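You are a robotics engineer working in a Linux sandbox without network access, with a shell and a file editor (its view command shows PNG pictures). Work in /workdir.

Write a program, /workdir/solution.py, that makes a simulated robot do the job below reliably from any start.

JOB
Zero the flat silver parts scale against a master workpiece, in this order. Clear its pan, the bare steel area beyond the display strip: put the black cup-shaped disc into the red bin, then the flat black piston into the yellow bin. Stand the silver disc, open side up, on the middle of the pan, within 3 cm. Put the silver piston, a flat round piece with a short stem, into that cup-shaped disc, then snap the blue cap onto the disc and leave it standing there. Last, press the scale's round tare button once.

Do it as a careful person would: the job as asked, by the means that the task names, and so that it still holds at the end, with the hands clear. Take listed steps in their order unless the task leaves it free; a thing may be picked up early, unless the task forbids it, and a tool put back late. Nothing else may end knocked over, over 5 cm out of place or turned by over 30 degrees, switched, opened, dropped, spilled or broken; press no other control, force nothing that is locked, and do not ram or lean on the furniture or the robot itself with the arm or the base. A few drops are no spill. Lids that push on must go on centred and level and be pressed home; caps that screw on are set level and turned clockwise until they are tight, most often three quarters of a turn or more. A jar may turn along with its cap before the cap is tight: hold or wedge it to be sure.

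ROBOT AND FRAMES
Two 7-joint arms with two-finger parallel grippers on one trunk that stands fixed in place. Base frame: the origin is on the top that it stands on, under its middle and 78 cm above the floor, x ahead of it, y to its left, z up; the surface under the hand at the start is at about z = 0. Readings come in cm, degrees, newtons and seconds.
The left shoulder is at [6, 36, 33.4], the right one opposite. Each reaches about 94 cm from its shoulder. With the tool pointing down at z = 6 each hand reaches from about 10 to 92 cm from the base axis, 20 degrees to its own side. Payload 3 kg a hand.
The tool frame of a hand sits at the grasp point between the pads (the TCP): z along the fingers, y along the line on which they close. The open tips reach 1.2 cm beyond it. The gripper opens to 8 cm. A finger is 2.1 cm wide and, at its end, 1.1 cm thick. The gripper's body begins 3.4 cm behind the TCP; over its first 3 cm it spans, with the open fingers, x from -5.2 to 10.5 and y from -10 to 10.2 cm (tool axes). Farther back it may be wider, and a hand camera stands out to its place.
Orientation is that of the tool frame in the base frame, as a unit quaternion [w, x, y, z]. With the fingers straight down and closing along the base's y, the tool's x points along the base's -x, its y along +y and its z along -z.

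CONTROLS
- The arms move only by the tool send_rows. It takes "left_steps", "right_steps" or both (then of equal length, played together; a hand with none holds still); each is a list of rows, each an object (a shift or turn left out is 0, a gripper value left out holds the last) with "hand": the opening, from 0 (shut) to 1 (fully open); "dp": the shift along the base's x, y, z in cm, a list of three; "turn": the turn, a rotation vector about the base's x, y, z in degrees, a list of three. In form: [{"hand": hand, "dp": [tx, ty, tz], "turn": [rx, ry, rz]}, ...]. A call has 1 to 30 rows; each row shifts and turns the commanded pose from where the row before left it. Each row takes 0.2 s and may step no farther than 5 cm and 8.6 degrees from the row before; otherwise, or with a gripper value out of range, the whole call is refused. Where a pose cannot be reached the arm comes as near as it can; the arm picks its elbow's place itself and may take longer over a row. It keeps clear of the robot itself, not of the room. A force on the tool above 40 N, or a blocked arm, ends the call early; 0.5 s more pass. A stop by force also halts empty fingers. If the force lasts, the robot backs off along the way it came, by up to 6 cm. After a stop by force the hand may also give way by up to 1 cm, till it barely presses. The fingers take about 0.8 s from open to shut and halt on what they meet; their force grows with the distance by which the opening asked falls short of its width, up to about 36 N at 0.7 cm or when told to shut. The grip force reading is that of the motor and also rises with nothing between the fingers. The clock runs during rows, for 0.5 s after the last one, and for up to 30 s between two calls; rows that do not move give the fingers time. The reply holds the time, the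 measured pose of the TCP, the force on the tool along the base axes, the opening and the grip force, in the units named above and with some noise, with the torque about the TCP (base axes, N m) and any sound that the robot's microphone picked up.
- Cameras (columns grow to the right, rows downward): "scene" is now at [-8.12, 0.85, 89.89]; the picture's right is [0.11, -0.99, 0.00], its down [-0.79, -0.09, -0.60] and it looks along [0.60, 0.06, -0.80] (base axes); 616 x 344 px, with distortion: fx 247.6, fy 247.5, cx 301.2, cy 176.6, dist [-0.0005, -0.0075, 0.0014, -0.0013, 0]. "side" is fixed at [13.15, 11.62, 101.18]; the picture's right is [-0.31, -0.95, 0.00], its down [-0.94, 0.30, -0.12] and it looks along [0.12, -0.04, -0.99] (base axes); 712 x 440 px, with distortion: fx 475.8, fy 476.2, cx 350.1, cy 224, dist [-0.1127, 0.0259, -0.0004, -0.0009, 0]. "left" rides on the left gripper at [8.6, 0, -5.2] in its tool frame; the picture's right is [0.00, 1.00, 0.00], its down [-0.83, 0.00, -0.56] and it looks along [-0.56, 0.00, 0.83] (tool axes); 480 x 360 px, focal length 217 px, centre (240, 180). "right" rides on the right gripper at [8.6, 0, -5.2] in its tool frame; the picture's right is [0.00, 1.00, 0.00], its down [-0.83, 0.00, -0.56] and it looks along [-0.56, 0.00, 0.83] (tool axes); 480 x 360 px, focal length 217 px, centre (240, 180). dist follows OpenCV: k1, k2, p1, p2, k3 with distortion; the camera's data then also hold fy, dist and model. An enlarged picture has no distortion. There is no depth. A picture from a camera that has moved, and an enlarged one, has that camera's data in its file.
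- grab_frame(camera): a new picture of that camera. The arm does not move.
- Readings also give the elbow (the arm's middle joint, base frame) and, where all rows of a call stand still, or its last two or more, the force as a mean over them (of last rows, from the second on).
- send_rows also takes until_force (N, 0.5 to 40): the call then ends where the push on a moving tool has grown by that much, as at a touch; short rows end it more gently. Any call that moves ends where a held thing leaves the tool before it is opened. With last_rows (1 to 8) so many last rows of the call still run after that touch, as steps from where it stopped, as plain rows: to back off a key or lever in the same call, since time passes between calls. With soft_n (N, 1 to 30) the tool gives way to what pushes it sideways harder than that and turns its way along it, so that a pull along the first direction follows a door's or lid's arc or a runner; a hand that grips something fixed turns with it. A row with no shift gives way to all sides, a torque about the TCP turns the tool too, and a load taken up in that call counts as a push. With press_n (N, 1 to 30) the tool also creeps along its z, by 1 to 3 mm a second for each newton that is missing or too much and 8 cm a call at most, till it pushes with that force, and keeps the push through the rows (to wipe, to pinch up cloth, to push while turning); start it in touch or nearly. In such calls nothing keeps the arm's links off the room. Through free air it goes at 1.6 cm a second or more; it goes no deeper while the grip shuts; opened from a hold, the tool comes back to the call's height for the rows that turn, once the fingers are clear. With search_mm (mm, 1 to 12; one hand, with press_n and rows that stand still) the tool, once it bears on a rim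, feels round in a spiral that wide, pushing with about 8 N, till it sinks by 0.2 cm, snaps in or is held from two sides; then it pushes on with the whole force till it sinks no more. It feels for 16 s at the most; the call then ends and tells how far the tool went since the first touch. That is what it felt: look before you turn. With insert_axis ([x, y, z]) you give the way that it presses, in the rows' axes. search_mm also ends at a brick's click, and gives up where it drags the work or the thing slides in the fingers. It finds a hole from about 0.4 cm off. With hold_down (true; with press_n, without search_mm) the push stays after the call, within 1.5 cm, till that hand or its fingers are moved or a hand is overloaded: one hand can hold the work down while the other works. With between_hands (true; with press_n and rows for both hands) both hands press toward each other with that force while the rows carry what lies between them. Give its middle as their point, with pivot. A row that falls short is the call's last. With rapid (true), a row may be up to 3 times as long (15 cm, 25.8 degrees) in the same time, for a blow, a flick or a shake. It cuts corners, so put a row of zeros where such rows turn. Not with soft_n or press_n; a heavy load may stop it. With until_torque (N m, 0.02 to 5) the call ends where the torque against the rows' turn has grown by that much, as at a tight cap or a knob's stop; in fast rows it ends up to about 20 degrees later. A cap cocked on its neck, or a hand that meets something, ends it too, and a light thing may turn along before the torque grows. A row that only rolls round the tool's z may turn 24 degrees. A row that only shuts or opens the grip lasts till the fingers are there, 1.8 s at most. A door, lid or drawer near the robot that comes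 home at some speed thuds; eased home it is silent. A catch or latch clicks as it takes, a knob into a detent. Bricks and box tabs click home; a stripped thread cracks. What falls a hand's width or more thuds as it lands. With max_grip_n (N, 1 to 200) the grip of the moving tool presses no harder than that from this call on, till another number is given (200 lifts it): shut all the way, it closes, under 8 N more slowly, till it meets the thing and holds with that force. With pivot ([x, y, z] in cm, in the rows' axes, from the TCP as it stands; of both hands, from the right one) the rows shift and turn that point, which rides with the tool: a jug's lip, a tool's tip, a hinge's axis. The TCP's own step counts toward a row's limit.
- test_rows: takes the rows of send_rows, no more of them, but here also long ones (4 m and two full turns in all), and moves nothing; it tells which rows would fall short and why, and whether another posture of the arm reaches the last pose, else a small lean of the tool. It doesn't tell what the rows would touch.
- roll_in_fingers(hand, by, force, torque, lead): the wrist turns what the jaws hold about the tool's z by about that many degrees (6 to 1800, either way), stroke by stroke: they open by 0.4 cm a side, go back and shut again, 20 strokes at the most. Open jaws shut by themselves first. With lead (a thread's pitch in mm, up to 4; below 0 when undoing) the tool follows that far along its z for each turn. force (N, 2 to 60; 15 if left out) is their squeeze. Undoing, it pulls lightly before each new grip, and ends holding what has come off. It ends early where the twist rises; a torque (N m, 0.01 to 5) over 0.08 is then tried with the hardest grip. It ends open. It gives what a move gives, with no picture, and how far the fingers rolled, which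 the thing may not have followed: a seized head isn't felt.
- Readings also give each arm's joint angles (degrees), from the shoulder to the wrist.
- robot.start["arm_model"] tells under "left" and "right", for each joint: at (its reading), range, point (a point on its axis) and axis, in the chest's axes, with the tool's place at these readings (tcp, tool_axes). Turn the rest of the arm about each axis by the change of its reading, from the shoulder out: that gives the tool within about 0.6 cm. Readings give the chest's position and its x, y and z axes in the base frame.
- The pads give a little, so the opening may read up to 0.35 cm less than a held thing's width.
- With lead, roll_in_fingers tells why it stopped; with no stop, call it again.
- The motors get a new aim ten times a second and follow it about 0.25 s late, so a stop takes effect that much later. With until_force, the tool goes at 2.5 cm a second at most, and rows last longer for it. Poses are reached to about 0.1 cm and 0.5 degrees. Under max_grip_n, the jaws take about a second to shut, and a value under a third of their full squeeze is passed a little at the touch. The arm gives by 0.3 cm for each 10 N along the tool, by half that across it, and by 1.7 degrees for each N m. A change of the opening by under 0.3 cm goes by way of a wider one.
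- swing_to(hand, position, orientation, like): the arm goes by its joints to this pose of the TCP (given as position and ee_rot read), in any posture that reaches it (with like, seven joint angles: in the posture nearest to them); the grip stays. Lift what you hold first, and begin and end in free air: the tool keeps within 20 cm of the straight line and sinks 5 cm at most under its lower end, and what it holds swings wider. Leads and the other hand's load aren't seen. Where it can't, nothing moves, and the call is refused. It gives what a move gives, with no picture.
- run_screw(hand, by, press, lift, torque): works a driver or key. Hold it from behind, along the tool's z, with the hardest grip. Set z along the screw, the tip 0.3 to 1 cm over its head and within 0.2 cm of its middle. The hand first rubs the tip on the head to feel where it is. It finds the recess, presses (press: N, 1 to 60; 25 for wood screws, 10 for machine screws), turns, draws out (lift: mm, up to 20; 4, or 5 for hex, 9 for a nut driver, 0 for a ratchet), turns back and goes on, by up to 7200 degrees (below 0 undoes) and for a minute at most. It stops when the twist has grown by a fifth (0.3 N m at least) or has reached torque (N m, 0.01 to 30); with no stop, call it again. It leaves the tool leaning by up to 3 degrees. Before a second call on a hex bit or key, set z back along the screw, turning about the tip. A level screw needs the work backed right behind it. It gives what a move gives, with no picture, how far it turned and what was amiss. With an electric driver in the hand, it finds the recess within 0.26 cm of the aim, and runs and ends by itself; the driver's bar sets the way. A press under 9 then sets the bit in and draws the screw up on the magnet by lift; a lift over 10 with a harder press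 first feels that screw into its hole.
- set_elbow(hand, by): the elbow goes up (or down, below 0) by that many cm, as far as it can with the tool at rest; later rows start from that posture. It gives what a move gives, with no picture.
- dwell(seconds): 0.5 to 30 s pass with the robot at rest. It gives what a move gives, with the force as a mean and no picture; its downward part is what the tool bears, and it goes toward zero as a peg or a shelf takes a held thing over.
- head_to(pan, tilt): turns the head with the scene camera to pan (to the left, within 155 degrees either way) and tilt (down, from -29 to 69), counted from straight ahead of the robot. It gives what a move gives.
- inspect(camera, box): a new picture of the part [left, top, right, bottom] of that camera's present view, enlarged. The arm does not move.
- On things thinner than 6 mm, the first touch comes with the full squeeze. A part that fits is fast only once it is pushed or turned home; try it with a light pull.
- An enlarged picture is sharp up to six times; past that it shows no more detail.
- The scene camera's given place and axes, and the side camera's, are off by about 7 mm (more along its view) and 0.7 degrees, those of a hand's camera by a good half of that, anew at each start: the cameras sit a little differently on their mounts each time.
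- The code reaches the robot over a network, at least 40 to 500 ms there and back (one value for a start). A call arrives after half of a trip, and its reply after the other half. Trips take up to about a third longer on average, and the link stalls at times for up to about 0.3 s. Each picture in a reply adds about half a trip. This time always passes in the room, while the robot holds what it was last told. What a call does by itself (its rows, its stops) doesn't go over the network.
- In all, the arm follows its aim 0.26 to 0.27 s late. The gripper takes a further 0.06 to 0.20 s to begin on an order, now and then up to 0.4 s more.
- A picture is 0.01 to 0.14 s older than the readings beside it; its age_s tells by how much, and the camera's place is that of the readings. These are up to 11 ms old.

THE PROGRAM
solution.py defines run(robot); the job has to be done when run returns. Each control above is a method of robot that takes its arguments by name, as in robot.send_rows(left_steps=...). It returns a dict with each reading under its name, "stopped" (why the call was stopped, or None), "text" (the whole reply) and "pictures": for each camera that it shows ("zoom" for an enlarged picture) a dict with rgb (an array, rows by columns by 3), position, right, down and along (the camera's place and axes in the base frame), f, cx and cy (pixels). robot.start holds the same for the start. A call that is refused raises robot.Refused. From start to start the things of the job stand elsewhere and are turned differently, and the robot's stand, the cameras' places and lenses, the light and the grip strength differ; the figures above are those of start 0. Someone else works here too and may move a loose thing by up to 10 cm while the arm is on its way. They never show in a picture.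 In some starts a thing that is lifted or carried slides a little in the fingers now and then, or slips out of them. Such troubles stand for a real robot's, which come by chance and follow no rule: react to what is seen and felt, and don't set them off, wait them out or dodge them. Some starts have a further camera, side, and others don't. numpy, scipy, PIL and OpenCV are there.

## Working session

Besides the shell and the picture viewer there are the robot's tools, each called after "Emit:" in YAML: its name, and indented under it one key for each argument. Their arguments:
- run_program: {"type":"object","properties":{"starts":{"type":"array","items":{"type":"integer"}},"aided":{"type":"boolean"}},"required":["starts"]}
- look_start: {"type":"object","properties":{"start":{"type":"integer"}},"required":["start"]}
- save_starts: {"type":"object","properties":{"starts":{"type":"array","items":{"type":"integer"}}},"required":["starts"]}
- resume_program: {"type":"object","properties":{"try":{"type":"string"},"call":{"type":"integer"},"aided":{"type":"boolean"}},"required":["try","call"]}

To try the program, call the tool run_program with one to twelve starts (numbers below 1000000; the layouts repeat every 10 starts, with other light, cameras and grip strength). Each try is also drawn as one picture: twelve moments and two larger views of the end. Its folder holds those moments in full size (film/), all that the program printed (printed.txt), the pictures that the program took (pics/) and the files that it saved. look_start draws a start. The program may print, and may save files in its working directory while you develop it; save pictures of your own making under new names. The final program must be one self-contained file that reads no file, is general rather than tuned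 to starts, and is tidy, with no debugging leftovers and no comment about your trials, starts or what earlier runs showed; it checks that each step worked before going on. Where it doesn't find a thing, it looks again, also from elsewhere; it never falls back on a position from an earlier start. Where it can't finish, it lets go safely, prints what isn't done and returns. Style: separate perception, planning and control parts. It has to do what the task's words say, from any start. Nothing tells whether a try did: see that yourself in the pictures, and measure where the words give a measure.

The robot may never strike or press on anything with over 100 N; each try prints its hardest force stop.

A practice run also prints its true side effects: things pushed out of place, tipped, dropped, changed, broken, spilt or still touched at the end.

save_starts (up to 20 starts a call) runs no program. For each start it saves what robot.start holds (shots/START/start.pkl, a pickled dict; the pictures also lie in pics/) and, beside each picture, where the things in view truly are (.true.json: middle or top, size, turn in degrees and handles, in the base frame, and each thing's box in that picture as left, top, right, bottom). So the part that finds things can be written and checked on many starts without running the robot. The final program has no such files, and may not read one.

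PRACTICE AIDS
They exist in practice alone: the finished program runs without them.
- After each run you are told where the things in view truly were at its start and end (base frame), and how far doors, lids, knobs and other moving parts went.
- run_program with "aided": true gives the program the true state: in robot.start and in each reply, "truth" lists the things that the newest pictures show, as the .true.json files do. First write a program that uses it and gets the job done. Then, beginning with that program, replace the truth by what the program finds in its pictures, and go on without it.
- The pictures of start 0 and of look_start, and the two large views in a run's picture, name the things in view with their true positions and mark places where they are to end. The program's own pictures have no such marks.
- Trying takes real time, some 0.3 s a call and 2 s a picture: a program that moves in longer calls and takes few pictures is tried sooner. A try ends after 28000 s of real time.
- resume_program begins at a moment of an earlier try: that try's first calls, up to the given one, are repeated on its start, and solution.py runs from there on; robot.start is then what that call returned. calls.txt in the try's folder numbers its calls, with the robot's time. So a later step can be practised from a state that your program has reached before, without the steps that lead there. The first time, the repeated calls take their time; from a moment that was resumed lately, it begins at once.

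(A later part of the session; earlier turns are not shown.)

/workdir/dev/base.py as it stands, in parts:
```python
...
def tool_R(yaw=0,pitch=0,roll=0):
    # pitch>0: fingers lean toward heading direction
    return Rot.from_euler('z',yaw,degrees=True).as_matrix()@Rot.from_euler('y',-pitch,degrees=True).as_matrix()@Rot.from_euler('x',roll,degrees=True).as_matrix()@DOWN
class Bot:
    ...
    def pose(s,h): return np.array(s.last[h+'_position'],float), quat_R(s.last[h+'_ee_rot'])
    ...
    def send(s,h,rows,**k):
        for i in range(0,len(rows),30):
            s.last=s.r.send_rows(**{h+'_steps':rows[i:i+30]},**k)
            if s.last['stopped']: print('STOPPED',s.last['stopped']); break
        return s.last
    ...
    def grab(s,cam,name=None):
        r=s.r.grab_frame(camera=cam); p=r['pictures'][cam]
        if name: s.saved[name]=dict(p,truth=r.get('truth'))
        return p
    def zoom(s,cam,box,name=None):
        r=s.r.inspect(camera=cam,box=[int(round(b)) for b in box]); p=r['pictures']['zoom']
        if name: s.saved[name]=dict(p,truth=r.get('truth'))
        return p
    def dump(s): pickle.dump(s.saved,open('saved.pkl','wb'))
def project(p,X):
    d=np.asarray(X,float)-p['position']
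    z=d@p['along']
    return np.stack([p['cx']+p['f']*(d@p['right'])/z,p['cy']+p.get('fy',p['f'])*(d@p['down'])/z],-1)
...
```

```bash
cd /workdir; cut -c1-260 runs/006_start0/printed.txt | grep -v '^go\|^STOPPED' | sed 's/stopped in row.*//' ; cat > dev/sv.py <<'E'
import pickle,cv2,numpy as np,sys
S=pickle.load(open(sys.argv[1]+'/saved.pkl','rb'))
ks=sys.argv[2:] or list(S)
ims=[cv2.resize(S[k]['rgb'],(400,300),interpolation=cv2.INTER_AREA) for k in ks]
for i,k in zip(ims,ks): cv2.putText(i,k,(4,14),0,.5,(255,255,0),1)
while len(ims)%4: ims.append(ims[0]*0)
cv2.imwrite('dev/m.png',np.vstack([np.hstack(ims[i:i+4]) for i in range(0,len(ims),4)])[:,:,::-1])
E
python3 dev/sv.py runs/006_start0
```

```text
grip right 6 6.02 0.1
   fine [-0.04 -0.   -0.03]
   fine [ 0.03 -0.   -0.01]
   fine [0.03 0.01 0.  ]
   fine [-0.05 -0.01  0.  ]
   fine [-0.05 -0.02 -0.01]
   fine [ 0.06  0.01 -0.03]
grip right 0 3.94 17.1
NOTE [30.95, 6.71, 3.27] [-0.3, 1.0, 0.1] [-0.14, 0.14, 0.15] [-0.01, -0.01, -0.01] 3.94 17.3 []
touch [39.58, 30.83, 2.27] [-0.5, -0.7, 1.9] [0.12, 0.0, 0.01] 25.5 ["
grip right 5 5.04 0.0
TRUTH [('disc', [39.4, 30.8, 1.4], 0), ('piston', [36.3, 13.3, 2.6], 0), ('disc', [25.3, 22.3, 1.3], 0), ('piston', [48.0, 10.4, 0.8], 0), ('disc', [56.4, 16.1, 16.1], 0)]
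grip right 3 3.03 0.1
   fine [0.01 0.03 0.05]
   fine [0.01 0.03 0.05]
   fine [-0.02 -0.07  0.06]
   fine [ 0.01  0.04 -0.02]
   fine [-0.02 -0.07 -0.03]
   fine [ 0.    0.09 -0.03]
grip right 0 0.67 29.3
NOTE [36.38, 13.39, 3.7] [0.2, -0.5, 0.7] [-0.01, -0.06, -0.07] [-0.02, 0.01, 0.01] 0.67 44.5 []
touch [48.17, -13.35, 2.22] [-0.4, -0.2, 0.9] [0.0, -0.01, 0.01] 53.3 ["
grip right 2 1.93 0.1
TRUTH [('disc', [39.4, 30.8, 1.4], 0), ('piston', [48.1, -13.3, 1.1], 0), ('disc', [25.3, 22.3, 1.3], 0), ('piston', [48.0, 10.4, 0.8], 0), ('cap', [42.0, -1.8, 0.4], 0)]
grip right 6 5.95 0.0
   fine [-0.06  0.04  0.03]
   fine [ 0.04  0.   -0.03]
   fine [ 0.04  0.01 -0.03]
   fine [0.04 0.01 0.03]
   fine [0.04 0.01 0.05]
   fine [-0.04  0.   -0.02]
grip right 0 3.86 17.5
NOTE [25.34, 22.3, 1.96] [-0.5, 1.0, -0.1] [0.1, -0.11, -0.01] [0.02, 0.0, 0.0] 3.86 72.0 []
touch [33.19, 10.12, 3.75] [0.5, -0.9, -0.3] [0.01, -0.03, 0.02] 78.7 ["
cup [33.235 10.126  1.79 ]
grip right 6 5.97 0.1
TRUTH [('disc', [39.4, 30.8, 1.4], 0), ('piston', [48.1, -13.3, 1.1], 0), ('disc', [33.2, 10.1, 3.1], 0), ('piston', [48.0, 10.4, 0.8], 0), ('cap', [42.0, -1.8, 0.4], 0), ('disc', [56.4, 16.1, 16.1], 0)]
grip right 3 2.96 0.1
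   fine [0.07 0.06 0.03]
   fine [-0.04  0.02  0.04]
   fine [-0.04  0.02  0.03]
   fine [-0.04  0.02  0.03]
   fine [ 0.08 -0.08  0.01]
   fine [ 0.06  0.03 -0.05]
grip right 0 0.64 29.7
NOTE [48.13, 10.41, 1.97] [-1.0, 0.7, 1.0] [0.08, 0.03, 0.02] [0.03, 0.04, 0.01] 0.64 97.2 []
[0.06  0.016 1.97 ]
   fine [-0.02  0.06  0.03]
   fine [-0.02 -0.05 -0.1 ]
   fine [ 0.   -0.07 -0.01]
   fine [-0.01  0.05 -0.01]
   fine [ 0.09 -0.05  0.08]
   fine [-0.08  0.11 -0.06]
touch [33.25, 10.18, 6.23] [-0.4, -0.8, 0.8] [0.02, 0.03, 0.0] 111.0 ["
[-0.045  0.038 -0.03 ]
grip right 2 1.94 0.0
NOTE [33.24, 10.18, 6.33] [0.8, 0.7, 1.0] [-0.11, 0.13, -0.09] [0.01, 0.0, -0.02] 1.94 113.2 []
TRUTH [('disc', [39.4, 30.8, 1.4], 0), ('piston', [48.1, -13.3, 1.1], 0), ('disc', [33.2, 10.1, 3.1], 0), ('piston', [33.2, 10.2, 3.1], 0), ('cap', [42.0, -1.8, 0.4], 0), ('disc', [56.4, 16.1, 16.1], 0)]
grip right 5.5 5.44 0.0
   fine [0.   0.02 0.01]
grip right 0 3.9 17.5
NOTE [42.14, -1.79, 1.55] [-0.2, -0.5, -0.3] [0.12, 0.21, -0.14] [0.02, 0.02, -0.02] 3.9 124.0 []
[0.043 0.014 1.55 ]
   fine [-0.09 -0.02  0.01]
   fine [ 0.04 -0.03 -0.01]
   fine [ 0.04 -0.02 -0.01]
   fine [ 0.02  0.08 -0.02]
   fine [-0.05 -0.03  0.01]
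   fine [ 0.04 -0.02 -0.03]
touch [33.31, 10.16, 5.81] [-0.3, -0.1, -1.1] [-0.01, 0.01, 0.02] 137.3 ["
[ 0.032  0.02  -0.03 ]
grip right 5.5 5.48 0.0
NOTE [33.22, 10.16, 5.82] [1.3, 0.8, -0.9] [-0.03, -0.13, 0.19] [0.02, -0.01, 0.0] 5.48 138.6 []
TRUTH [('disc', [39.4, 30.8, 1.4], 0), ('piston', [48.1, -13.3, 1.1], 0), ('disc', [33.2, 10.1, 3.1], 0), ('piston', [33.2, 10.2, 3.1], 0), ('cap', [33.1, 10.2, 4.3], 0), ('disc', [56.4, 16.1, 16.1], 0)]
grip right 0 0.0 26.7
touch [33.22, 10.08, 5.88] [-0.3, -0.8, 0.6] [0.02, 0.04, 0.01] 147.0 ["
NOTE [33.23, 10.08, 5.88] [-0.9, -0.6, 1.8] [-0.29, -0.6, 2.68] [-0.02, 0.01, 0.02] 0.0 148.3 []
NOTE [33.24, 10.1, 5.87] [-0.8, -1.4, 4.9] [-0.79, -1.18, 4.75] [-0.02, 0.0, 0.02] 0.0 149.6 []
NOTE [33.26, 10.13, 5.86] [0.0, -1.0, 7.2] [-0.92, -1.4, 7.33] [-0.01, 0.02, 0.0] 0.0 150.8 []
NOTE [33.26, 10.14, 5.88] [0.0, -1.6, 7.5] [-0.64, -1.47, 7.17] [-0.01, 0.05, 0.0] 0.0 152.1 []
NOTE [33.27, 10.15, 5.89] [0.1, -2.2, 9.8] [0.39, -2.51, 10.22] [-0.05, 0.01, -0.01] 0.0 153.4 ['heard: snap']
NOTE [33.28, 10.19, 5.88] [-1.0, -3.9, 13.5] [-0.63, -3.95, 14.12] [-0.04, 0.04, -0.03] 0.0 154.7 []
NOTE [33.27, 10.24, 5.86] [-0.4, -2.8, 14.3] [-0.36, -2.49, 14.01] [-0.05, 0.01, 0.01] 0.0 155.9 []
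NOTE [33.28, 10.26, 5.86] [-0.2, -2.9, 15.9] [-0.64, -2.34, 16.07] [0.0, 0.06, 0.0] 0.0 157.2 []
NOTE [33.28, 10.28, 5.86] [1.0, -1.8, 17.9] [0.47, -2.18, 18.13] [-0.07, 0.03, 0.04] 0.0 158.5 []
NOTE [33.27, 10.29, 5.85] [-0.2, -2.1, 19.4] [0.57, -0.77, 19.74] [0.0, 0.02, -0.03] 0.0 159.8 []
grip right 6 5.97 0.1
TRUTH [('disc', [39.4, 30.8, 1.4], 0), ('piston', [48.1, -13.3, 1.1], 0), ('disc', [33.2, 10.2, 3.1], 0), ('piston', [33.2, 10.3, 3.1], 0), ('cap', [33.2, 10.2, 4.3], 0), ('disc', [56.4, 16.1, 16.1], 0)]
grip right 0 0.02 28.1
touch [25.36, 4.94, 3.23] [0.1, -0.8, 1.9] [0.0, -0.04, 0.03] 172.4 ['heard: click', "
NOTE [25.36, 4.93, 3.15] [-0.5, -0.1, 1.3] [0.06, -0.19, 1.89] [0.02, 0.03, 0.0] 0.02 173.7 ['heard: click']
NOTE [25.36, 4.93, 3.05] [-0.5, -0.7, 1.9] [-0.34, -0.63, 2.34] [0.05, 0.02, -0.01] 0.02 175.0 []
NOTE [25.36, 4.93, 3.05] [-1.4, -1.7, 6.2] [-1.04, -1.4, 5.56] [-0.05, 0.0, 0.0] 0.02 176.2 []
NOTE [25.36, 4.93, 3.05] [-0.9, -1.8, 6.8] [-0.86, -1.37, 6.37] [-0.03, 0.0, 0.01] 0.02 177.5 []
NOTE [25.36, 4.93, 3.04] [-0.9, -3.7, 11.9] [-1.86, -3.29, 11.46] [-0.04, -0.03, -0.03] 0.02 178.8 []
```

View /workdir/dev/m.png

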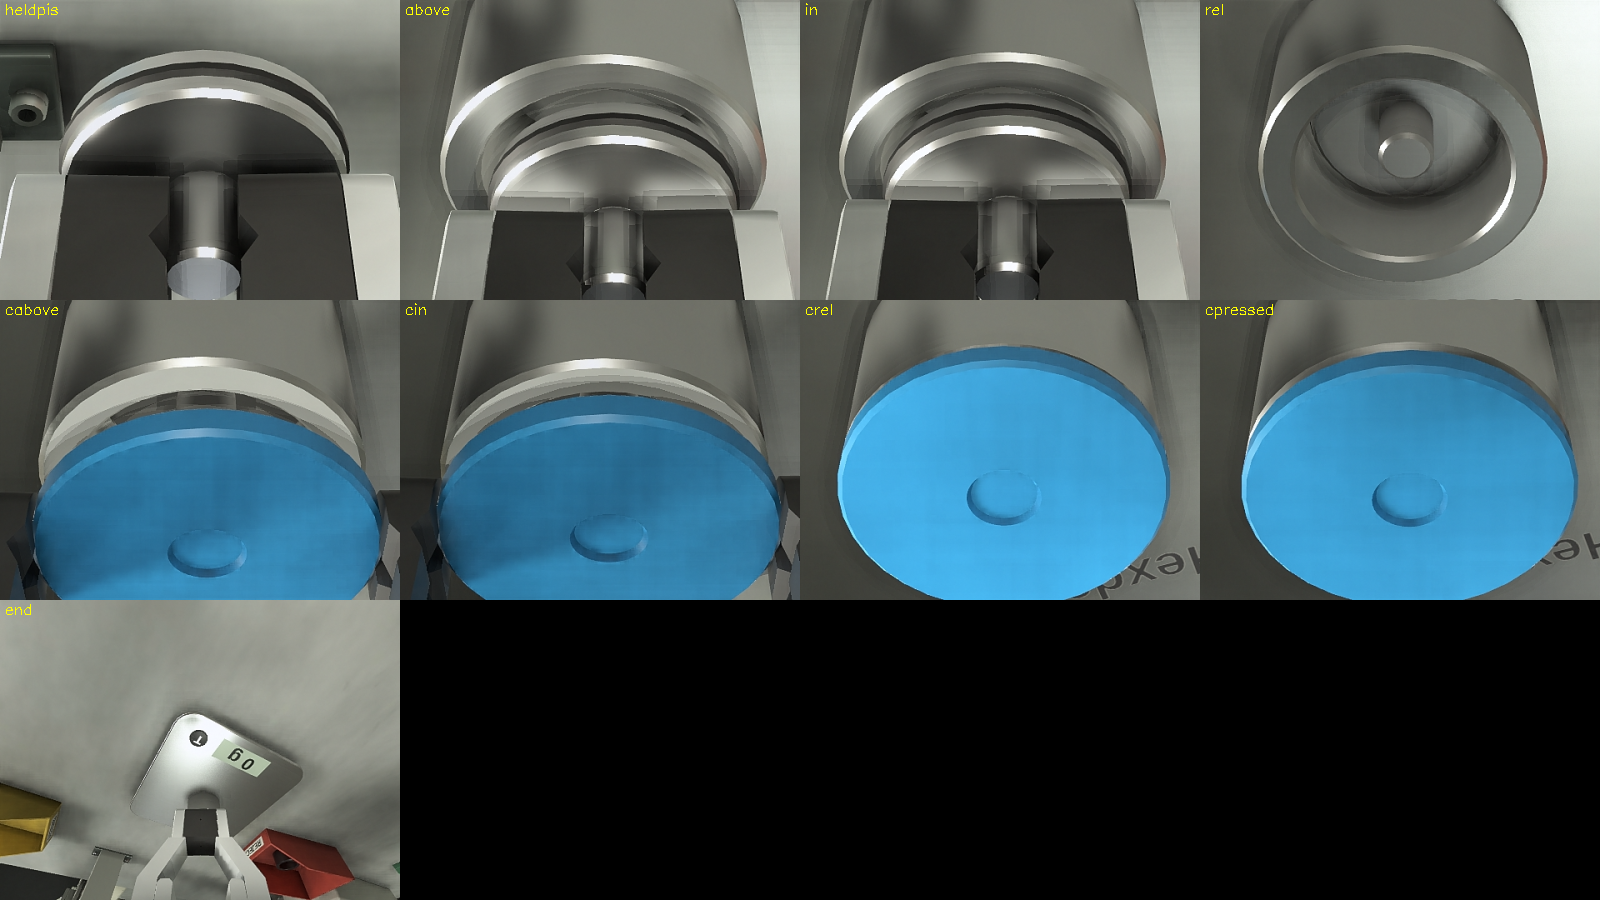

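```bash
cd /workdir; grep -n . runs/006_start0/calls.txt | sed -n '70,100p' | tr '\n' ';'; cat dev/base.py > solution.py; cat >> solution.py <<'E'
def run(robot):
    b=Bot(robot); h='right'; R=tool_R(0)
    b.note()
    C=np.array([33.235,10.126,1.79]); T=C+[0.06,0.016,1.97]+[0,0,2.5]
    b.go(h,T+[0,0,3],R)
    for mode in (0,1):
      for i in range(6):
        e=(T-b.pose(h)[0])*[1,1,0]*mode
        b.send(h,[dict(dp=(e+[0,0,.6]).tolist()),{}]+[dict(dp=[0,0,-.1])]*6)
        print('peck',mode,(b.pose(h)[0]-T).round(2))
    for i in range(8):
        e=(T-b.pose(h)[0])*[1,1,0]*.6
        b.send(h,[dict(dp=(e/2+[0,0,-.15]).tolist())]*2)
        print('desc',(b.pose(h)[0]-T).round(2))
    for off in [(.12,0),(0,.2),(-.2,-.2)]:
        b.go(h,T+[off[0],off[1],.3]); b.touch(h,.6,f=1.5); print('at',(b.pose(h)[0]-T).round(2))
        b.send(h,[{}]*3,press_n=4,search_mm=4); b.note(); print('at',(b.pose(h)[0]-T).round(2)); b.truth()
        b.go(h,T*[0,0,1]+b.pose(h)[0]*[1,1,0]+[0,0,1])
    b.dump()
E
```

```text
70:70 102.7 s send_rows;71:71 103.8 s send_rows;72:72 104.9 s send_rows;73:73 106.0 s send_rows;74:74 107.0 s send_rows;75:75 108.2 s send_rows;76:76 109.2 s send_rows;77:77 109.4 s inspect;78:78 111.0 s send_rows;79:79 111.2 s inspect;80:80 112.1 s send_rows;81:81 113.2 s send_rows;82:82 114.7 s send_rows;83:83 114.8 s inspect;84:84 115.1 s grab_frame;85:85 116.4 s send_rows;86:86 118.3 s send_rows;87:87 119.8 s send_rows;88:88 121.3 s send_rows;89:89 122.4 s send_rows;90:90 124.0 s send_rows;91:91 125.7 s send_rows;92:92 127.6 s send_rows;93:93 129.3 s send_rows;94:94 130.4 s send_rows;95:95 131.4 s send_rows;96:96 132.5 s send_rows;97:97 133.6 s send_rows;98:98 134.7 s send_rows;99:99 135.7 s send_rows;100:100 135.9 s inspect;
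```

Emit:
resume_program:
  try: "006_start0"
  call: 67
  aided: true

```text
start 0: the program ran to its end; ended at 192 s after 36 calls; force stops 0; side effects: piston is still touched; picture: runs/007_start0/film.png
truly, at the start (base frame, cm): disc middle [30.8, 6.7, 2.9], turned -151.0 degrees; rejects bin middle [39.5, 31.0, 2.5], turned -84.0 degrees; piston middle [36.3, 13.3, 2.6], turned -117.0 degrees; pistons bin middle [49.5, -13.6, 2.5], turned 88.0 degrees; disc middle [25.3, 22.3, 1.3], turned 169.0 degrees; parts scale pan top [33.3, 10.2, 1.8], turned -90.0 degrees; piston middle [48.0, 10.4, 0.8], turned -123.0 degrees; parts scale tare button middle [25.3, 5.0, 1.9], slid to -0.0 (shut 0.0, open 0.2); pallet plate middle [59.5, 9.8, 13.0], turned 0.0 degrees; disc middle [56.4, 16.1, 16.1], turned 0.0 degrees; emergency stop middle [49.0, 44.9, 8.1], slid to 0.0 (shut 0.0, open 0.8); conveyor start button middle [43.2, 48.8, 6.0], slid to -0.0 (shut 0.0, open 0.4); conveyor stop button middle [43.2, 44.9, 6.0], slid to -0.0 (shut 0.0, open 0.4); belt speed dial middle [44.1, 53.5, 6.4], turned to 0.0 degrees (shut -45.0, open 45.0); main switch middle [49.6, 60.3, 6.4], turned to 90.0 degrees (shut 0.0, open 90.0); pallet gate middle [47.1, 70.0, 13.5], slid to 0.0 (shut 0.0, open 2.4)
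truly, at the end (base frame, cm): disc middle [39.4, 30.8, 1.4], turned -151.0 degrees; rejects bin middle [39.5, 31.1, 2.5], turned -84.0 degrees; piston middle [48.1, -13.4, 1.1], turned -117.0 degrees; pistons bin middle [49.5, -13.6, 2.5], turned 88.0 degrees; disc middle [34.1, 9.5, 3.1], turned 169.0 degrees; parts scale pan top [33.3, 10.2, 1.8], turned -90.0 degrees; piston middle [33.0, 10.0, 6.0], turned -130.0 degrees; parts scale tare button middle [25.3, 5.0, 1.9], slid to -0.0 (shut 0.0, open 0.2); parts scale middle [31.5, 10.2, 0.9], turned -90.0 degrees; cap middle [42.0, -1.8, 0.4], turned 0.0 degrees; disc middle [56.4, 16.1, 16.1], turned 0.0 degrees; emergency stop middle [49.0, 44.9, 8.1], slid to 0.0 (shut 0.0, open 0.8); pallet plate middle [59.5, 9.8, 13.0], turned 0.0 degrees; conveyor start button middle [43.2, 48.8, 6.0], slid to -0.0 (shut 0.0, open 0.4); conveyor stop button middle [43.2, 44.9, 6.0], slid to -0.0 (shut 0.0, open 0.4); belt speed dial middle [44.1, 53.5, 6.4], turned to 0.0 degrees (shut -45.0, open 45.0)
truly, parts that move: parts scale tare button slides from 0 (shut) to 2 (open) mm: -0 at the start, -0 to -0 on the way, -0 at the end; emergency stop slides from 0 (shut) to 8 (open) mm: 0 at the start, 0 to 0 on the way, 0 at the end; conveyor start button slides from 0 (shut) to 4 (open) mm: -0 at the start, -0 to -0 on the way, -0 at the end; conveyor stop button slides from 0 (shut) to 4 (open) mm: -0 at the start, -0 to -0 on the way, -0 at the end; belt speed dial turns from -45 (shut) to 45 (open) degrees: 0 at the start, 0 to 0 on the way, 0 at the end; main switch turns from 0 (shut) to 90 (open) degrees: 90 at the start, 90 to 90 on the way, 90 at the end; pallet gate slides from 0 (shut) to 24 (open) mm: 0 at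 the start, 0 to 0 on the way, 0 at the end; destination switch turns from -45 (shut) to 45 (open) degrees: -45 at the start, -45 to -45 on the way, -45 at the end
147.0 ['the right tool went since the first touch: [0.2, -0.34, -0.73]', 'stopped in row 3 (right hand): it sank and bears again, or is held from two sides; the commanded pose is now the measured one']
at [ 0.34 -0.25 -0.74]
TRUTH [('disc', [39.4, 30.8, 1.4], 0), ('piston', [48.1, -13.4, 1.1], 0), ('disc', [33.6, 9.9, 3.0], 0), ('piston', [33.5, 9.9, 4.3], 0), ('cap', [42.0, -1.8, 0.4], 0), ('disc', [56.4, 16.1, 16.1], 0)]
go right [33.64  9.89  7.26] -> [33.71  9.87  7.3 ] ang err None [-0.4, 0.7, 0.7] 0.68
go right [33.3  10.34  6.56] -> [33.26 10.34  6.44] ang err None [-0.8, -0.3, -0.8] 0.68
STOPPED stopped in row 4 (right hand): the force on the tool changed by as much as was asked; the commanded pose now lies on the row's line, as far along as the tool got
touch [33.27, 10.34, 6.22] [-0.1, 0.7, 0.0] [0.01, -0.02, -0.03] 151.2 ["stopped in row 4 (right hand): the force on the tool changed by as much as was asked; the commanded pose now lies on the row's line, as far along as the tool got"]
at [-0.02  0.2  -0.04]
NOTE [33.27, 10.32, 6.2] [0.9, -0.2, 2.6] [-0.02, -0.04, 3.91] [0.0, -0.03, -0.04] 0.68 168.5 ['the right tool went since the first touch: [-0.03, -0.15, -0.01]']
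at [-0.02  0.18 -0.06]
TRUTH [('disc', [39.4, 30.8, 1.4], 0), ('piston', [48.1, -13.4, 1.1], 0), ('disc', [33.2, 10.0, 3.1], 0), ('piston', [33.1, 10.3, 5.1], 0), ('cap', [42.0, -1.8, 0.4], 0), ('disc', [56.4, 16.1, 16.1], 0)]
go right [33.27 10.32  7.26] -> [33.22 10.32  7.14] ang err None [-0.4, 0.2, 0.3] 0.68
go right [33.1   9.94  6.56] -> [33.1  10.    6.57] ang err None [-0.7, -0.6, 0.3] 0.68
STOPPED stopped in row 6 (right hand): the force on the tool changed by as much as was asked; the commanded pose now lies on the row's line, as far along as the tool got
touch [33.12, 10.06, 6.21] [-0.1, -0.4, 0.5] [0.0, 0.01, 0.02] 173.3 ["stopped in row 6 (right hand): the force on the tool changed by as much as was asked; the commanded pose now lies on the row's line, as far along as the tool got"]
at [-0.18 -0.08 -0.05]
NOTE [33.14, 9.91, 6.21] [0.8, -1.1, 3.9] [-0.06, -0.05, 3.89] [0.02, 0.05, 0.03] 0.69 190.6 ['the right tool went since the first touch: [0.02, -0.09, -0.01]']
at [-0.16 -0.23 -0.05]
TRUTH [('disc', [39.4, 30.8, 1.4], 0), ('piston', [48.1, -13.4, 1.1], 0), ('disc', [34.1, 9.5, 3.1], 0), ('piston', [33.0, 9.9, 5.1], 0), ('cap', [42.0, -1.8, 0.4], 0), ('disc', [56.4, 16.1, 16.1], 0)]
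go right [33.14  9.91  7.26] -> [33.11  9.97  7.09] ang err None [0.3, -0.4, -0.2] 0.69
```

```bash
cd /workdir; cut -c1-400 runs/007*/printed.txt | grep -v '^STOPPED' | sed 's/stopped in row.*commanded//'
```

```text
NOTE [47.86, 10.32, 10.06] [0.0, 0.5, -1.0] [0.02, -0.08, 0.32] [-0.01, 0.02, -0.01] 0.68 97.1 []
go right [33.3  10.14  9.26] -> [33.41 10.19  9.25] ang err 0.36 [0.3, -0.2, -0.5] 0.68
peck 0 [0.12 0.05 2.96]
peck 0 [0.21 0.04 2.98]
peck 0 [0.18 0.03 2.93]
peck 0 [0.18 0.03 2.96]
peck 0 [0.2  0.03 2.98]
peck 0 [0.14 0.04 2.95]
peck 1 [0.   0.04 2.96]
peck 1 [-0.02  0.01  2.93]
peck 1 [-0.01 -0.01  2.98]
peck 1 [-0.02  0.02  2.98]
peck 1 [0.06 0.01 2.96]
peck 1 [ 0.02 -0.02  3.01]
desc [ 0.02 -0.02  2.76]
desc [ 0.06 -0.03  2.32]
desc [-0.11  0.06  1.99]
desc [ 0.06 -0.    1.69]
desc [-0.05 -0.04  1.44]
desc [ 0.05 -0.03  1.14]
desc [-0.09 -0.03  0.87]
desc [-0.04 -0.02  0.51]
go right [33.42 10.14  6.56] -> [33.45 10.24  6.63] ang err None [0.1, 0.5, -0.4] 0.68
touch [33.46, 10.23, 6.23] [0.3, 0.3, 1.1] [-0.02, 0.01, 0.01] 138.1 [" pose now lies on the row's line, as far along as the tool got"]
at [ 0.16  0.09 -0.03]
NOTE [33.64, 9.89, 5.52] [-0.7, 0.2, 1.1] [-0.23, -0.03, 3.52] [0.02, 0.02, -0.01] 0.68 147.0 ['the right tool went since the first touch: [0.2, -0.34, -0.73]', ' pose is now the measured one']
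at [ 0.34 -0.25 -0.74]
TRUTH [('disc', [39.4, 30.8, 1.4], 0), ('piston', [48.1, -13.4, 1.1], 0), ('disc', [33.6, 9.9, 3.0], 0), ('piston', [33.5, 9.9, 4.3], 0), ('cap', [42.0, -1.8, 0.4], 0), ('disc', [56.4, 16.1, 16.1], 0)]
go right [33.64  9.89  7.26] -> [33.71  9.87  7.3 ] ang err None [-0.4, 0.7, 0.7] 0.68
go right [33.3  10.34  6.56] -> [33.26 10.34  6.44] ang err None [-0.8, -0.3, -0.8] 0.68
touch [33.27, 10.34, 6.22] [-0.1, 0.7, 0.0] [0.01, -0.02, -0.03] 151.2 [" pose now lies on the row's line, as far along as the tool got"]
at [-0.02  0.2  -0.04]
NOTE [33.27, 10.32, 6.2] [0.9, -0.2, 2.6] [-0.02, -0.04, 3.91] [0.0, -0.03, -0.04] 0.68 168.5 ['the right tool went since the first touch: [-0.03, -0.15, -0.01]']
at [-0.02  0.18 -0.06]
TRUTH [('disc', [39.4, 30.8, 1.4], 0), ('piston', [48.1, -13.4, 1.1], 0), ('disc', [33.2, 10.0, 3.1], 0), ('piston', [33.1, 10.3, 5.1], 0), ('cap', [42.0, -1.8, 0.4], 0), ('disc', [56.4, 16.1, 16.1], 0)]
go right [33.27 10.32  7.26] -> [33.22 10.32  7.14] ang err None [-0.4, 0.2, 0.3] 0.68
go right [33.1   9.94  6.56] -> [33.1  10.    6.57] ang err None [-0.7, -0.6, 0.3] 0.68
touch [33.12, 10.06, 6.21] [-0.1, -0.4, 0.5] [0.0, 0.01, 0.02] 173.3 [" pose now lies on the row's line, as far along as the tool got"]
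at [-0.18 -0.08 -0.05]
NOTE [33.14, 9.91, 6.21] [0.8, -1.1, 3.9] [-0.06, -0.05, 3.89] [0.02, 0.05, 0.03] 0.69 190.6 ['the right tool went since the first touch: [0.02, -0.09, -0.01]']
at [-0.16 -0.23 -0.05]
TRUTH [('disc', [39.4, 30.8, 1.4], 0), ('piston', [48.1, -13.4, 1.1], 0), ('disc', [34.1, 9.5, 3.1], 0), ('piston', [33.0, 9.9, 5.1], 0), ('cap', [42.0, -1.8, 0.4], 0), ('disc', [56.4, 16.1, 16.1], 0)]
go right [33.14  9.91  7.26] -> [33.11  9.97  7.09] ang err None [0.3, -0.4, -0.2] 0.69
```

```bash
cd /workdir; cat dev/base.py > solution.py; cat >> solution.py <<'E'
import builtins
def run(robot):
    b=Bot(robot); things={}
    real=builtins.print
    globals()['print']=lambda *a,**k: None
    def note(r):
        for t in r.get('truth') or []:
            X=t.get('centre',t.get('top')); n=t['name']
            if n=='disc': n='red' if X[2]>10 else 'bd' if t['size'][2]<2.3 else 'cup'
            if n=='piston': n='bp' if X[2]>2 else 'pis'
            if n in things and things[n].get('centre')!=t.get('centre'): real('MOVED',n,things[n]['centre'],X,b.last['left_position'],b.last['right_position'])
            things[n]=t
        return dict(things)
    def keep(name,h=None):
        b.saved[name]['things']=note(b.saved[name]); b.saved[name]['hand']=h
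    note(robot.start)
    for h,s in (('left',1),('right',-1)):
        b.go(h,b.pose(h)[0]*[1,1,0]+[0,0,32]); b.go(h,[45,s*42,32]); b.go(h,[30,s*72,32],tool_R(s*40))
    robot.head_to(pan=0,tilt=65)
    p=b.grab('scene','scene'); keep('scene')
    u=project(p,np.array([[55,45,0],[55,-45,0],[8,45,0],[8,-45,0]])); lo,hi=u.min(0),u.max(0)
    b.zoom('scene',[lo[0],lo[1],hi[0],hi[1]],'scene_z'); keep('scene_z')
    for h,s in (('left',1),('right',-1)):
        b.go(h,[42,s*30,30],tool_R(0))
        b.go(h,[30,s*4,28],tool_R(0,-15)); b.grab(h,h+'_w'); keep(h+'_w',h)
        for i,box in enumerate([[80,10,280,160],[200,10,400,160],[80,100,280,250],[200,100,400,250]]):
            b.zoom(h,box,f'{h}_t{i}'); keep(f'{h}_t{i}',h)
        b.go(h,[42,s*-8,30],tool_R(0,-15)); b.grab(h,h+'_w2'); keep(h+'_w2',h)
        sh=np.array([6,36*s,0]); face=things['pallet plate']['centre'][0]-5
        for n in ['bd','bp','cup','pis','cap','parts scale tare button']:
            X=np.array(things[n]['centre']); d=np.linalg.norm((X-sh)[:2])
            if not 35<d<70 or X[0]<15: continue
            if h=='left' and n in ('bp',): continue
            P=np.array([min(X[0],face-8),X[1],X[2]+10])
            b.go(h,[P[0],P[1],24],tool_R(0)); b.go(h,P)
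            k=f'{h}_c_{n.split()[-2] if " " in n else n}'
            b.look(h,X,3.0,k); keep(k,h)
            b.go(h,[P[0],P[1],24])
        pan=things['parts scale pan']['top']
        if h=='right':
            b.go(h,[27,2,24],tool_R(0))
        b.go(h,[42,s*30,30],tool_R(0)); 
        if h=='left': b.go(h,[30,s*72,32],tool_R(s*40))
    b.dump()
E
```

```text
(no output)
```

Emit:
run_program:
  starts: [0,1,2,3,4,5,6,7,8,9,10,11]
  aided: true

```text
start 0: the program ran to its end; ended at 103 s after 71 calls; force stops 0; side effects: none; picture: runs/008_start0/film.png
truly, at the start (base frame, cm): disc middle [30.8, 6.7, 2.9], turned -151.0 degrees; rejects bin middle [39.5, 31.0, 2.5], turned -84.0 degrees; piston middle [36.3, 13.3, 2.6], turned -117.0 degrees; pistons bin middle [49.5, -13.6, 2.5], turned 88.0 degrees; disc middle [25.3, 22.3, 1.3], turned 169.0 degrees; parts scale pan top [33.3, 10.2, 1.8], turned -90.0 degrees; piston middle [48.0, 10.4, 0.8], turned -123.0 degrees; parts scale tare button middle [25.3, 5.0, 1.9], slid to -0.0 (shut 0.0, open 0.2); pallet plate middle [59.5, 9.8, 13.0], turned 0.0 degrees; disc middle [56.4, 16.1, 16.1], turned 0.0 degrees; emergency stop middle [49.0, 44.9, 8.1], slid to 0.0 (shut 0.0, open 0.8); conveyor start button middle [43.2, 48.8, 6.0], slid to -0.0 (shut 0.0, open 0.4); conveyor stop button middle [43.2, 44.9, 6.0], slid to -0.0 (shut 0.0, open 0.4); belt speed dial middle [44.1, 53.5, 6.4], turned to 0.0 degrees (shut -45.0, open 45.0); main switch middle [49.6, 60.3, 6.4], turned to 90.0 degrees (shut 0.0, open 90.0); pallet gate middle [47.1, 70.0, 13.5], slid to 0.0 (shut 0.0, open 2.4)
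truly, at the end (base frame, cm): disc middle [30.8, 6.7, 2.9], turned -151.0 degrees; rejects bin middle [39.5, 31.0, 2.5], turned -84.0 degrees; piston middle [36.3, 13.3, 2.6], turned -117.0 degrees; pistons bin middle [49.5, -13.6, 2.5], turned 88.0 degrees; disc middle [25.3, 22.3, 1.3], turned 169.0 degrees; parts scale pan top [33.3, 10.2, 1.8], turned -90.0 degrees; piston middle [48.0, 10.4, 0.8], turned -123.0 degrees; parts scale tare button middle [25.3, 5.0, 1.9], slid to -0.0 (shut 0.0, open 0.2); pallet gate middle [47.1, 70.0, 13.5], slid to 0.0 (shut 0.0, open 2.4); measure button middle [33.6, 81.0, 2.7], slid to -0.0 (shut 0.0, open 0.4); destination switch middle [44.3, 60.3, 6.4], turned to -45.0 degrees (shut -45.0, open 45.0); disc tray middle [26.5, 60.0, 0.8], turned 0.0 degrees; main switch middle [49.6, 60.3, 6.4], turned to 90.0 degrees (shut 0.0, open 90.0); belt speed dial middle [44.1, 53.5, 6.4], turned to 0.0 degrees (shut -45.0, open 45.0); conveyor start button middle [43.2, 48.8, 6.0], slid to -0.0 (shut 0.0, open 0.4); conveyor stop button middle [43.2, 44.9, 6.0], slid to -0.0 (shut 0.0, open 0.4)
truly, parts that move: parts scale tare button slides from 0 (shut) to 2 (open) mm: -0 at the start, -0 to -0 on the way, -0 at the end; emergency stop slides from 0 (shut) to 8 (open) mm: 0 at the start, 0 to 0 on the way, 0 at the end; conveyor start button slides from 0 (shut) to 4 (open) mm: -0 at the start, -0 to -0 on the way, -0 at the end; conveyor stop button slides from 0 (shut) to 4 (open) mm: -0 at the start, -0 to -0 on the way, -0 at the end; belt speed dial turns from -45 (shut) to 45 (open) degrees: 0 at the start, 0 to 0 on the way, 0 at the end; main switch turns from 0 (shut) to 90 (open) degrees: 90 at the start, 90 to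 90 on the way, 90 at the end; pallet gate slides from 0 (shut) to 24 (open) mm: 0 at the start, 0 to 0 on the way, 0 at the end; destination switch turns from -45 (shut) to 45 (open) degrees: -45 at the start, -45 to -45 on the way, -45 at the end

start 1: the program ran to its end; ended at 95 s after 67 calls; force stops 0; side effects: none; picture: runs/008_start1/film.png
truly, at the start (base frame, cm): disc middle [26.0, -6.3, 2.9], turned 133.0 degrees; rejects bin middle [30.3, 30.7, 2.5], turned 11.0 degrees; piston middle [30.8, 4.4, 2.6], turned 67.0 degrees; pistons bin middle [35.9, -24.0, 2.5], turned -4.0 degrees; disc middle [24.5, 16.5, 1.3], turned -167.0 degrees; parts scale pan top [28.3, -0.5, 1.8], turned -90.0 degrees; piston middle [39.4, 4.1, 0.8], turned -43.0 degrees; parts scale tare button middle [20.3, -5.7, 1.9], slid to -0.0 (shut 0.0, open 0.2); disc middle [51.4, 16.1, 16.1], turned 0.0 degrees; pallet plate middle [54.5, 9.8, 13.0], turned 0.0 degrees; cap middle [37.0, -12.5, 0.4], turned 0.0 degrees; emergency stop middle [44.0, 44.9, 8.1], slid to 0.0 (shut 0.0, open 0.8); conveyor stop button middle [38.2, 44.9, 6.0], slid to -0.0 (shut 0.0, open 0.4); conveyor start button middle [38.2, 48.8, 6.0], slid to -0.0 (shut 0.0, open 0.4); parts scale middle [26.5, -0.5, 0.9], turned -90.0 degrees; belt speed dial middle [39.1, 53.5, 6.4], turned to 0.0 degrees (shut -45.0, open 45.0)
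truly, at the end (base frame, cm): disc middle [26.0, -6.3, 2.9], turned 133.0 degrees; rejects bin middle [30.3, 30.7, 2.5], turned 11.0 degrees; piston middle [30.8, 4.4, 2.6], turned 67.0 degrees; pistons bin middle [35.9, -24.0, 2.5], turned -4.0 degrees; disc middle [24.5, 16.5, 1.3], turned -167.0 degrees; parts scale pan top [28.3, -0.5, 1.8], turned -90.0 degrees; piston middle [39.4, 4.1, 0.8], turned -43.0 degrees; parts scale tare button middle [20.3, -5.7, 1.9], slid to -0.0 (shut 0.0, open 0.2); pallet gate middle [42.1, 70.0, 13.5], slid to 0.0 (shut 0.0, open 2.4); destination switch middle [39.3, 60.3, 6.4], turned to -45.0 degrees (shut -45.0, open 45.0); measure button middle [28.6, 81.0, 2.7], slid to -0.0 (shut 0.0, open 0.4); main switch middle [44.6, 60.3, 6.4], turned to 90.0 degrees (shut 0.0, open 90.0); belt speed dial middle [39.1, 53.5, 6.4], turned to 0.0 degrees (shut -45.0, open 45.0); disc tray middle [21.5, 60.0, 0.8], turned 0.0 degrees; cap middle [37.0, -12.5, 0.4], turned 0.0 degrees; conveyor start button middle [38.2, 48.8, 6.0], slid to -0.0 (shut 0.0, open 0.4)
truly, parts that move: parts scale tare button slides from 0 (shut) to 2 (open) mm: -0 at the start, -0 to -0 on the way, -0 at the end; emergency stop slides from 0 (shut) to 8 (open) mm: 0 at the start, 0 to 0 on the way, 0 at the end; conveyor stop button slides from 0 (shut) to 4 (open) mm: -0 at the start, -0 to -0 on the way, -0 at the end; conveyor start button slides from 0 (shut) to 4 (open) mm: -0 at the start, -0 to -0 on the way, -0 at the end; belt speed dial turns from -45 (shut) to 45 (open) degrees: 0 at the start, 0 to 0 on the way, 0 at the end; main switch turns from 0 (shut) to 90 (open) degrees: 90 at the start, 90 to 90 on the way, 90 at the end; pallet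 gate slides from 0 (shut) to 24 (open) mm: 0 at the start, 0 to 0 on the way, 0 at the end; destination switch turns from -45 (shut) to 45 (open) degrees: -45 at the start, -45 to -45 on the way, -45 at the end

start 2: the program ran to its end; ended at 89 s after 59 calls; force stops 0; side effects: none; picture: runs/008_start2/film.png
truly, at the start (base frame, cm): disc middle [26.4, -9.1, 2.9], turned 82.0 degrees; rejects bin middle [28.5, 18.9, 2.5], turned -75.0 degrees; piston middle [24.3, -2.6, 2.6], turned -93.0 degrees; pistons bin middle [39.5, -29.2, 2.5], turned 172.0 degrees; disc middle [15.5, 9.5, 1.3], turned 166.0 degrees; parts scale pan top [23.3, -4.8, 1.8], turned -90.0 degrees; piston middle [35.5, -1.4, 0.8], turned -10.0 degrees; parts scale tare button middle [15.3, -10.0, 1.9], slid to -0.0 (shut 0.0, open 0.2); disc middle [46.4, 11.1, 16.1], turned 0.0 degrees; pallet plate middle [49.5, 4.8, 13.0], turned 0.0 degrees; emergency stop middle [39.0, 39.9, 8.1], slid to 0.0 (shut 0.0, open 0.8); conveyor stop button middle [33.2, 39.9, 6.0], slid to -0.0 (shut 0.0, open 0.4); cap middle [32.0, -16.8, 0.4], turned 0.0 degrees; conveyor start button middle [33.2, 43.8, 6.0], slid to -0.0 (shut 0.0, open 0.4); belt speed dial middle [34.1, 48.5, 6.4], turned to 0.0 degrees (shut -45.0, open 45.0); main switch middle [39.6, 55.3, 6.4], turned to 90.0 degrees (shut 0.0, open 90.0)
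truly, at the end (base frame, cm): disc middle [26.4, -9.1, 2.9], turned 82.0 degrees; rejects bin middle [28.5, 18.9, 2.5], turned -75.0 degrees; piston middle [24.3, -2.6, 2.6], turned -93.0 degrees; pistons bin middle [39.5, -29.2, 2.5], turned 172.0 degrees; disc middle [15.5, 9.5, 1.3], turned 166.0 degrees; parts scale pan top [23.3, -4.8, 1.8], turned -90.0 degrees; piston middle [35.5, -1.4, 0.8], turned -10.0 degrees; parts scale tare button middle [15.3, -10.0, 1.9], slid to -0.0 (shut 0.0, open 0.2); pallet gate middle [37.1, 65.0, 13.5], slid to 0.0 (shut 0.0, open 2.4); press ram middle [30.0, 95.0, 19.5], slid to 0.0 (shut 0.0, open 6.6); measure button middle [23.6, 76.0, 2.7], slid to -0.0 (shut 0.0, open 0.4); destination switch middle [34.3, 55.3, 6.4], turned to -45.0 degrees (shut -45.0, open 45.0); pallet plate middle [49.3, 90.0, 13.0], turned 0.0 degrees; main switch middle [39.6, 55.3, 6.4], turned to 90.0 degrees (shut 0.0, open 90.0); cap middle [32.0, -16.8, 0.4], turned 0.0 degrees; belt speed dial middle [34.1, 48.5, 6.4], turned to 0.0 degrees (shut -45.0, open 45.0)
truly, parts that move: parts scale tare button slides from 0 (shut) to 2 (open) mm: -0 at the start, -0 to -0 on the way, -0 at the end; emergency stop slides from 0 (shut) to 8 (open) mm: 0 at the start, 0 to 0 on the way, 0 at the end; conveyor stop button slides from 0 (shut) to 4 (open) mm: -0 at the start, -0 to -0 on the way, -0 at the end; conveyor start button slides from 0 (shut) to 4 (open) mm: -0 at the start, -0 to -0 on the way, -0 at the end; belt speed dial turns from -45 (shut) to 45 (open) degrees: 0 at the start, 0 to 0 on the way, 0 at the end; main switch turns from 0 (shut) to 90 (open) degrees: 90 at the start, 90 to 90 on the way, 90 at the end; pallet gate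 slides from 0 (shut) to 24 (open) mm: 0 at the start, 0 to 0 on the way, 0 at the end; destination switch turns from -45 (shut) to 45 (open) degrees: -45 at the start, -45 to -45 on the way, -45 at the end
MOVED pallet plate [49.5, 4.8, 13.0] [49.3, 90.0, 13.0] [29.96, 71.7, 31.82] [29.78, -71.85, 32.33]
MOVED pallet plate [49.3, 90.0, 13.0] [49.5, 4.8, 13.0] [29.8, 4.09, 27.91] [29.78, -71.85, 32.33]
MOVED pallet plate [49.5, 4.8, 13.0] [49.3, 90.0, 13.0] [29.97, 72.24, 32.18] [29.99, -3.98, 28.08]
MOVED pallet plate [49.3, 90.0, 13.0] [49.5, 4.8, 13.0] [29.97, 72.24, 32.18] [29.99, -3.98, 28.08]
MOVED pallet plate [49.5, 4.8, 13.0] [49.3, 90.0, 13.0] [29.97, 72.24, 32.18] [29.99, -3.98, 28.08]
MOVED pallet plate [49.3, 90.0, 13.0] [49.5, 4.8, 13.0] [29.97, 72.24, 32.18] [29.99, -3.98, 28.08]
MOVED pallet plate [49.5, 4.8, 13.0] [49.3, 90.0, 13.0] [29.97, 72.24, 32.18] [29.99, -3.98, 28.08]
MOVED pallet plate [49.3, 90.0, 13.0] [49.5, 4.8, 13.0] [29.97, 72.24, 32.18] [29.99, -3.98, 28.08]
MOVED pallet plate [49.5, 4.8, 13.0] [49.3, 90.0, 13.0] [29.97, 72.24, 32.18] [29.99, -3.98, 28.08]
MOVED pallet plate [49.3, 90.0, 13.0] [49.5, 4.8, 13.0] [29.97, 72.24, 32.18] [29.99, -3.98, 28.08]
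MOVED pallet plate [49.5, 4.8, 13.0] [49.3, 90.0, 13.0] [29.97, 72.24, 32.18] [29.99, -3.98, 28.08]
MOVED pallet plate [49.3, 90.0, 13.0] [49.5, 4.8, 13.0] [29.97, 72.24, 32.18] [41.99, 7.99, 29.98]
MOVED pallet plate [49.5, 4.8, 13.0] [49.3, 90.0, 13.0] [29.97, 72.24, 32.18] [41.99, 7.99, 29.98]
MOVED pallet plate [49.3, 90.0, 13.0] [49.5, 4.8, 13.0] [29.97, 72.24, 32.18] [24.28, -2.61, 12.68]
MOVED pallet plate [49.5, 4.8, 13.0] [49.3, 90.0, 13.0] [29.97, 72.24, 32.18] [24.28, -2.61, 12.68]
MOVED pallet plate [49.3, 90.0, 13.0] [49.5, 4.8, 13.0] [29.97, 72.25, 32.18] [15.65, 9.4, 11.32]
MOVED pallet plate [49.5, 4.8, 13.0] [49.3, 90.0, 13.0] [29.97, 72.24, 32.18] [35.51, -1.44, 10.81]

start 3: the program ran to its end; ended at 89 s after 63 calls; force stops 0; side effects: none; picture: runs/008_start3/film.png
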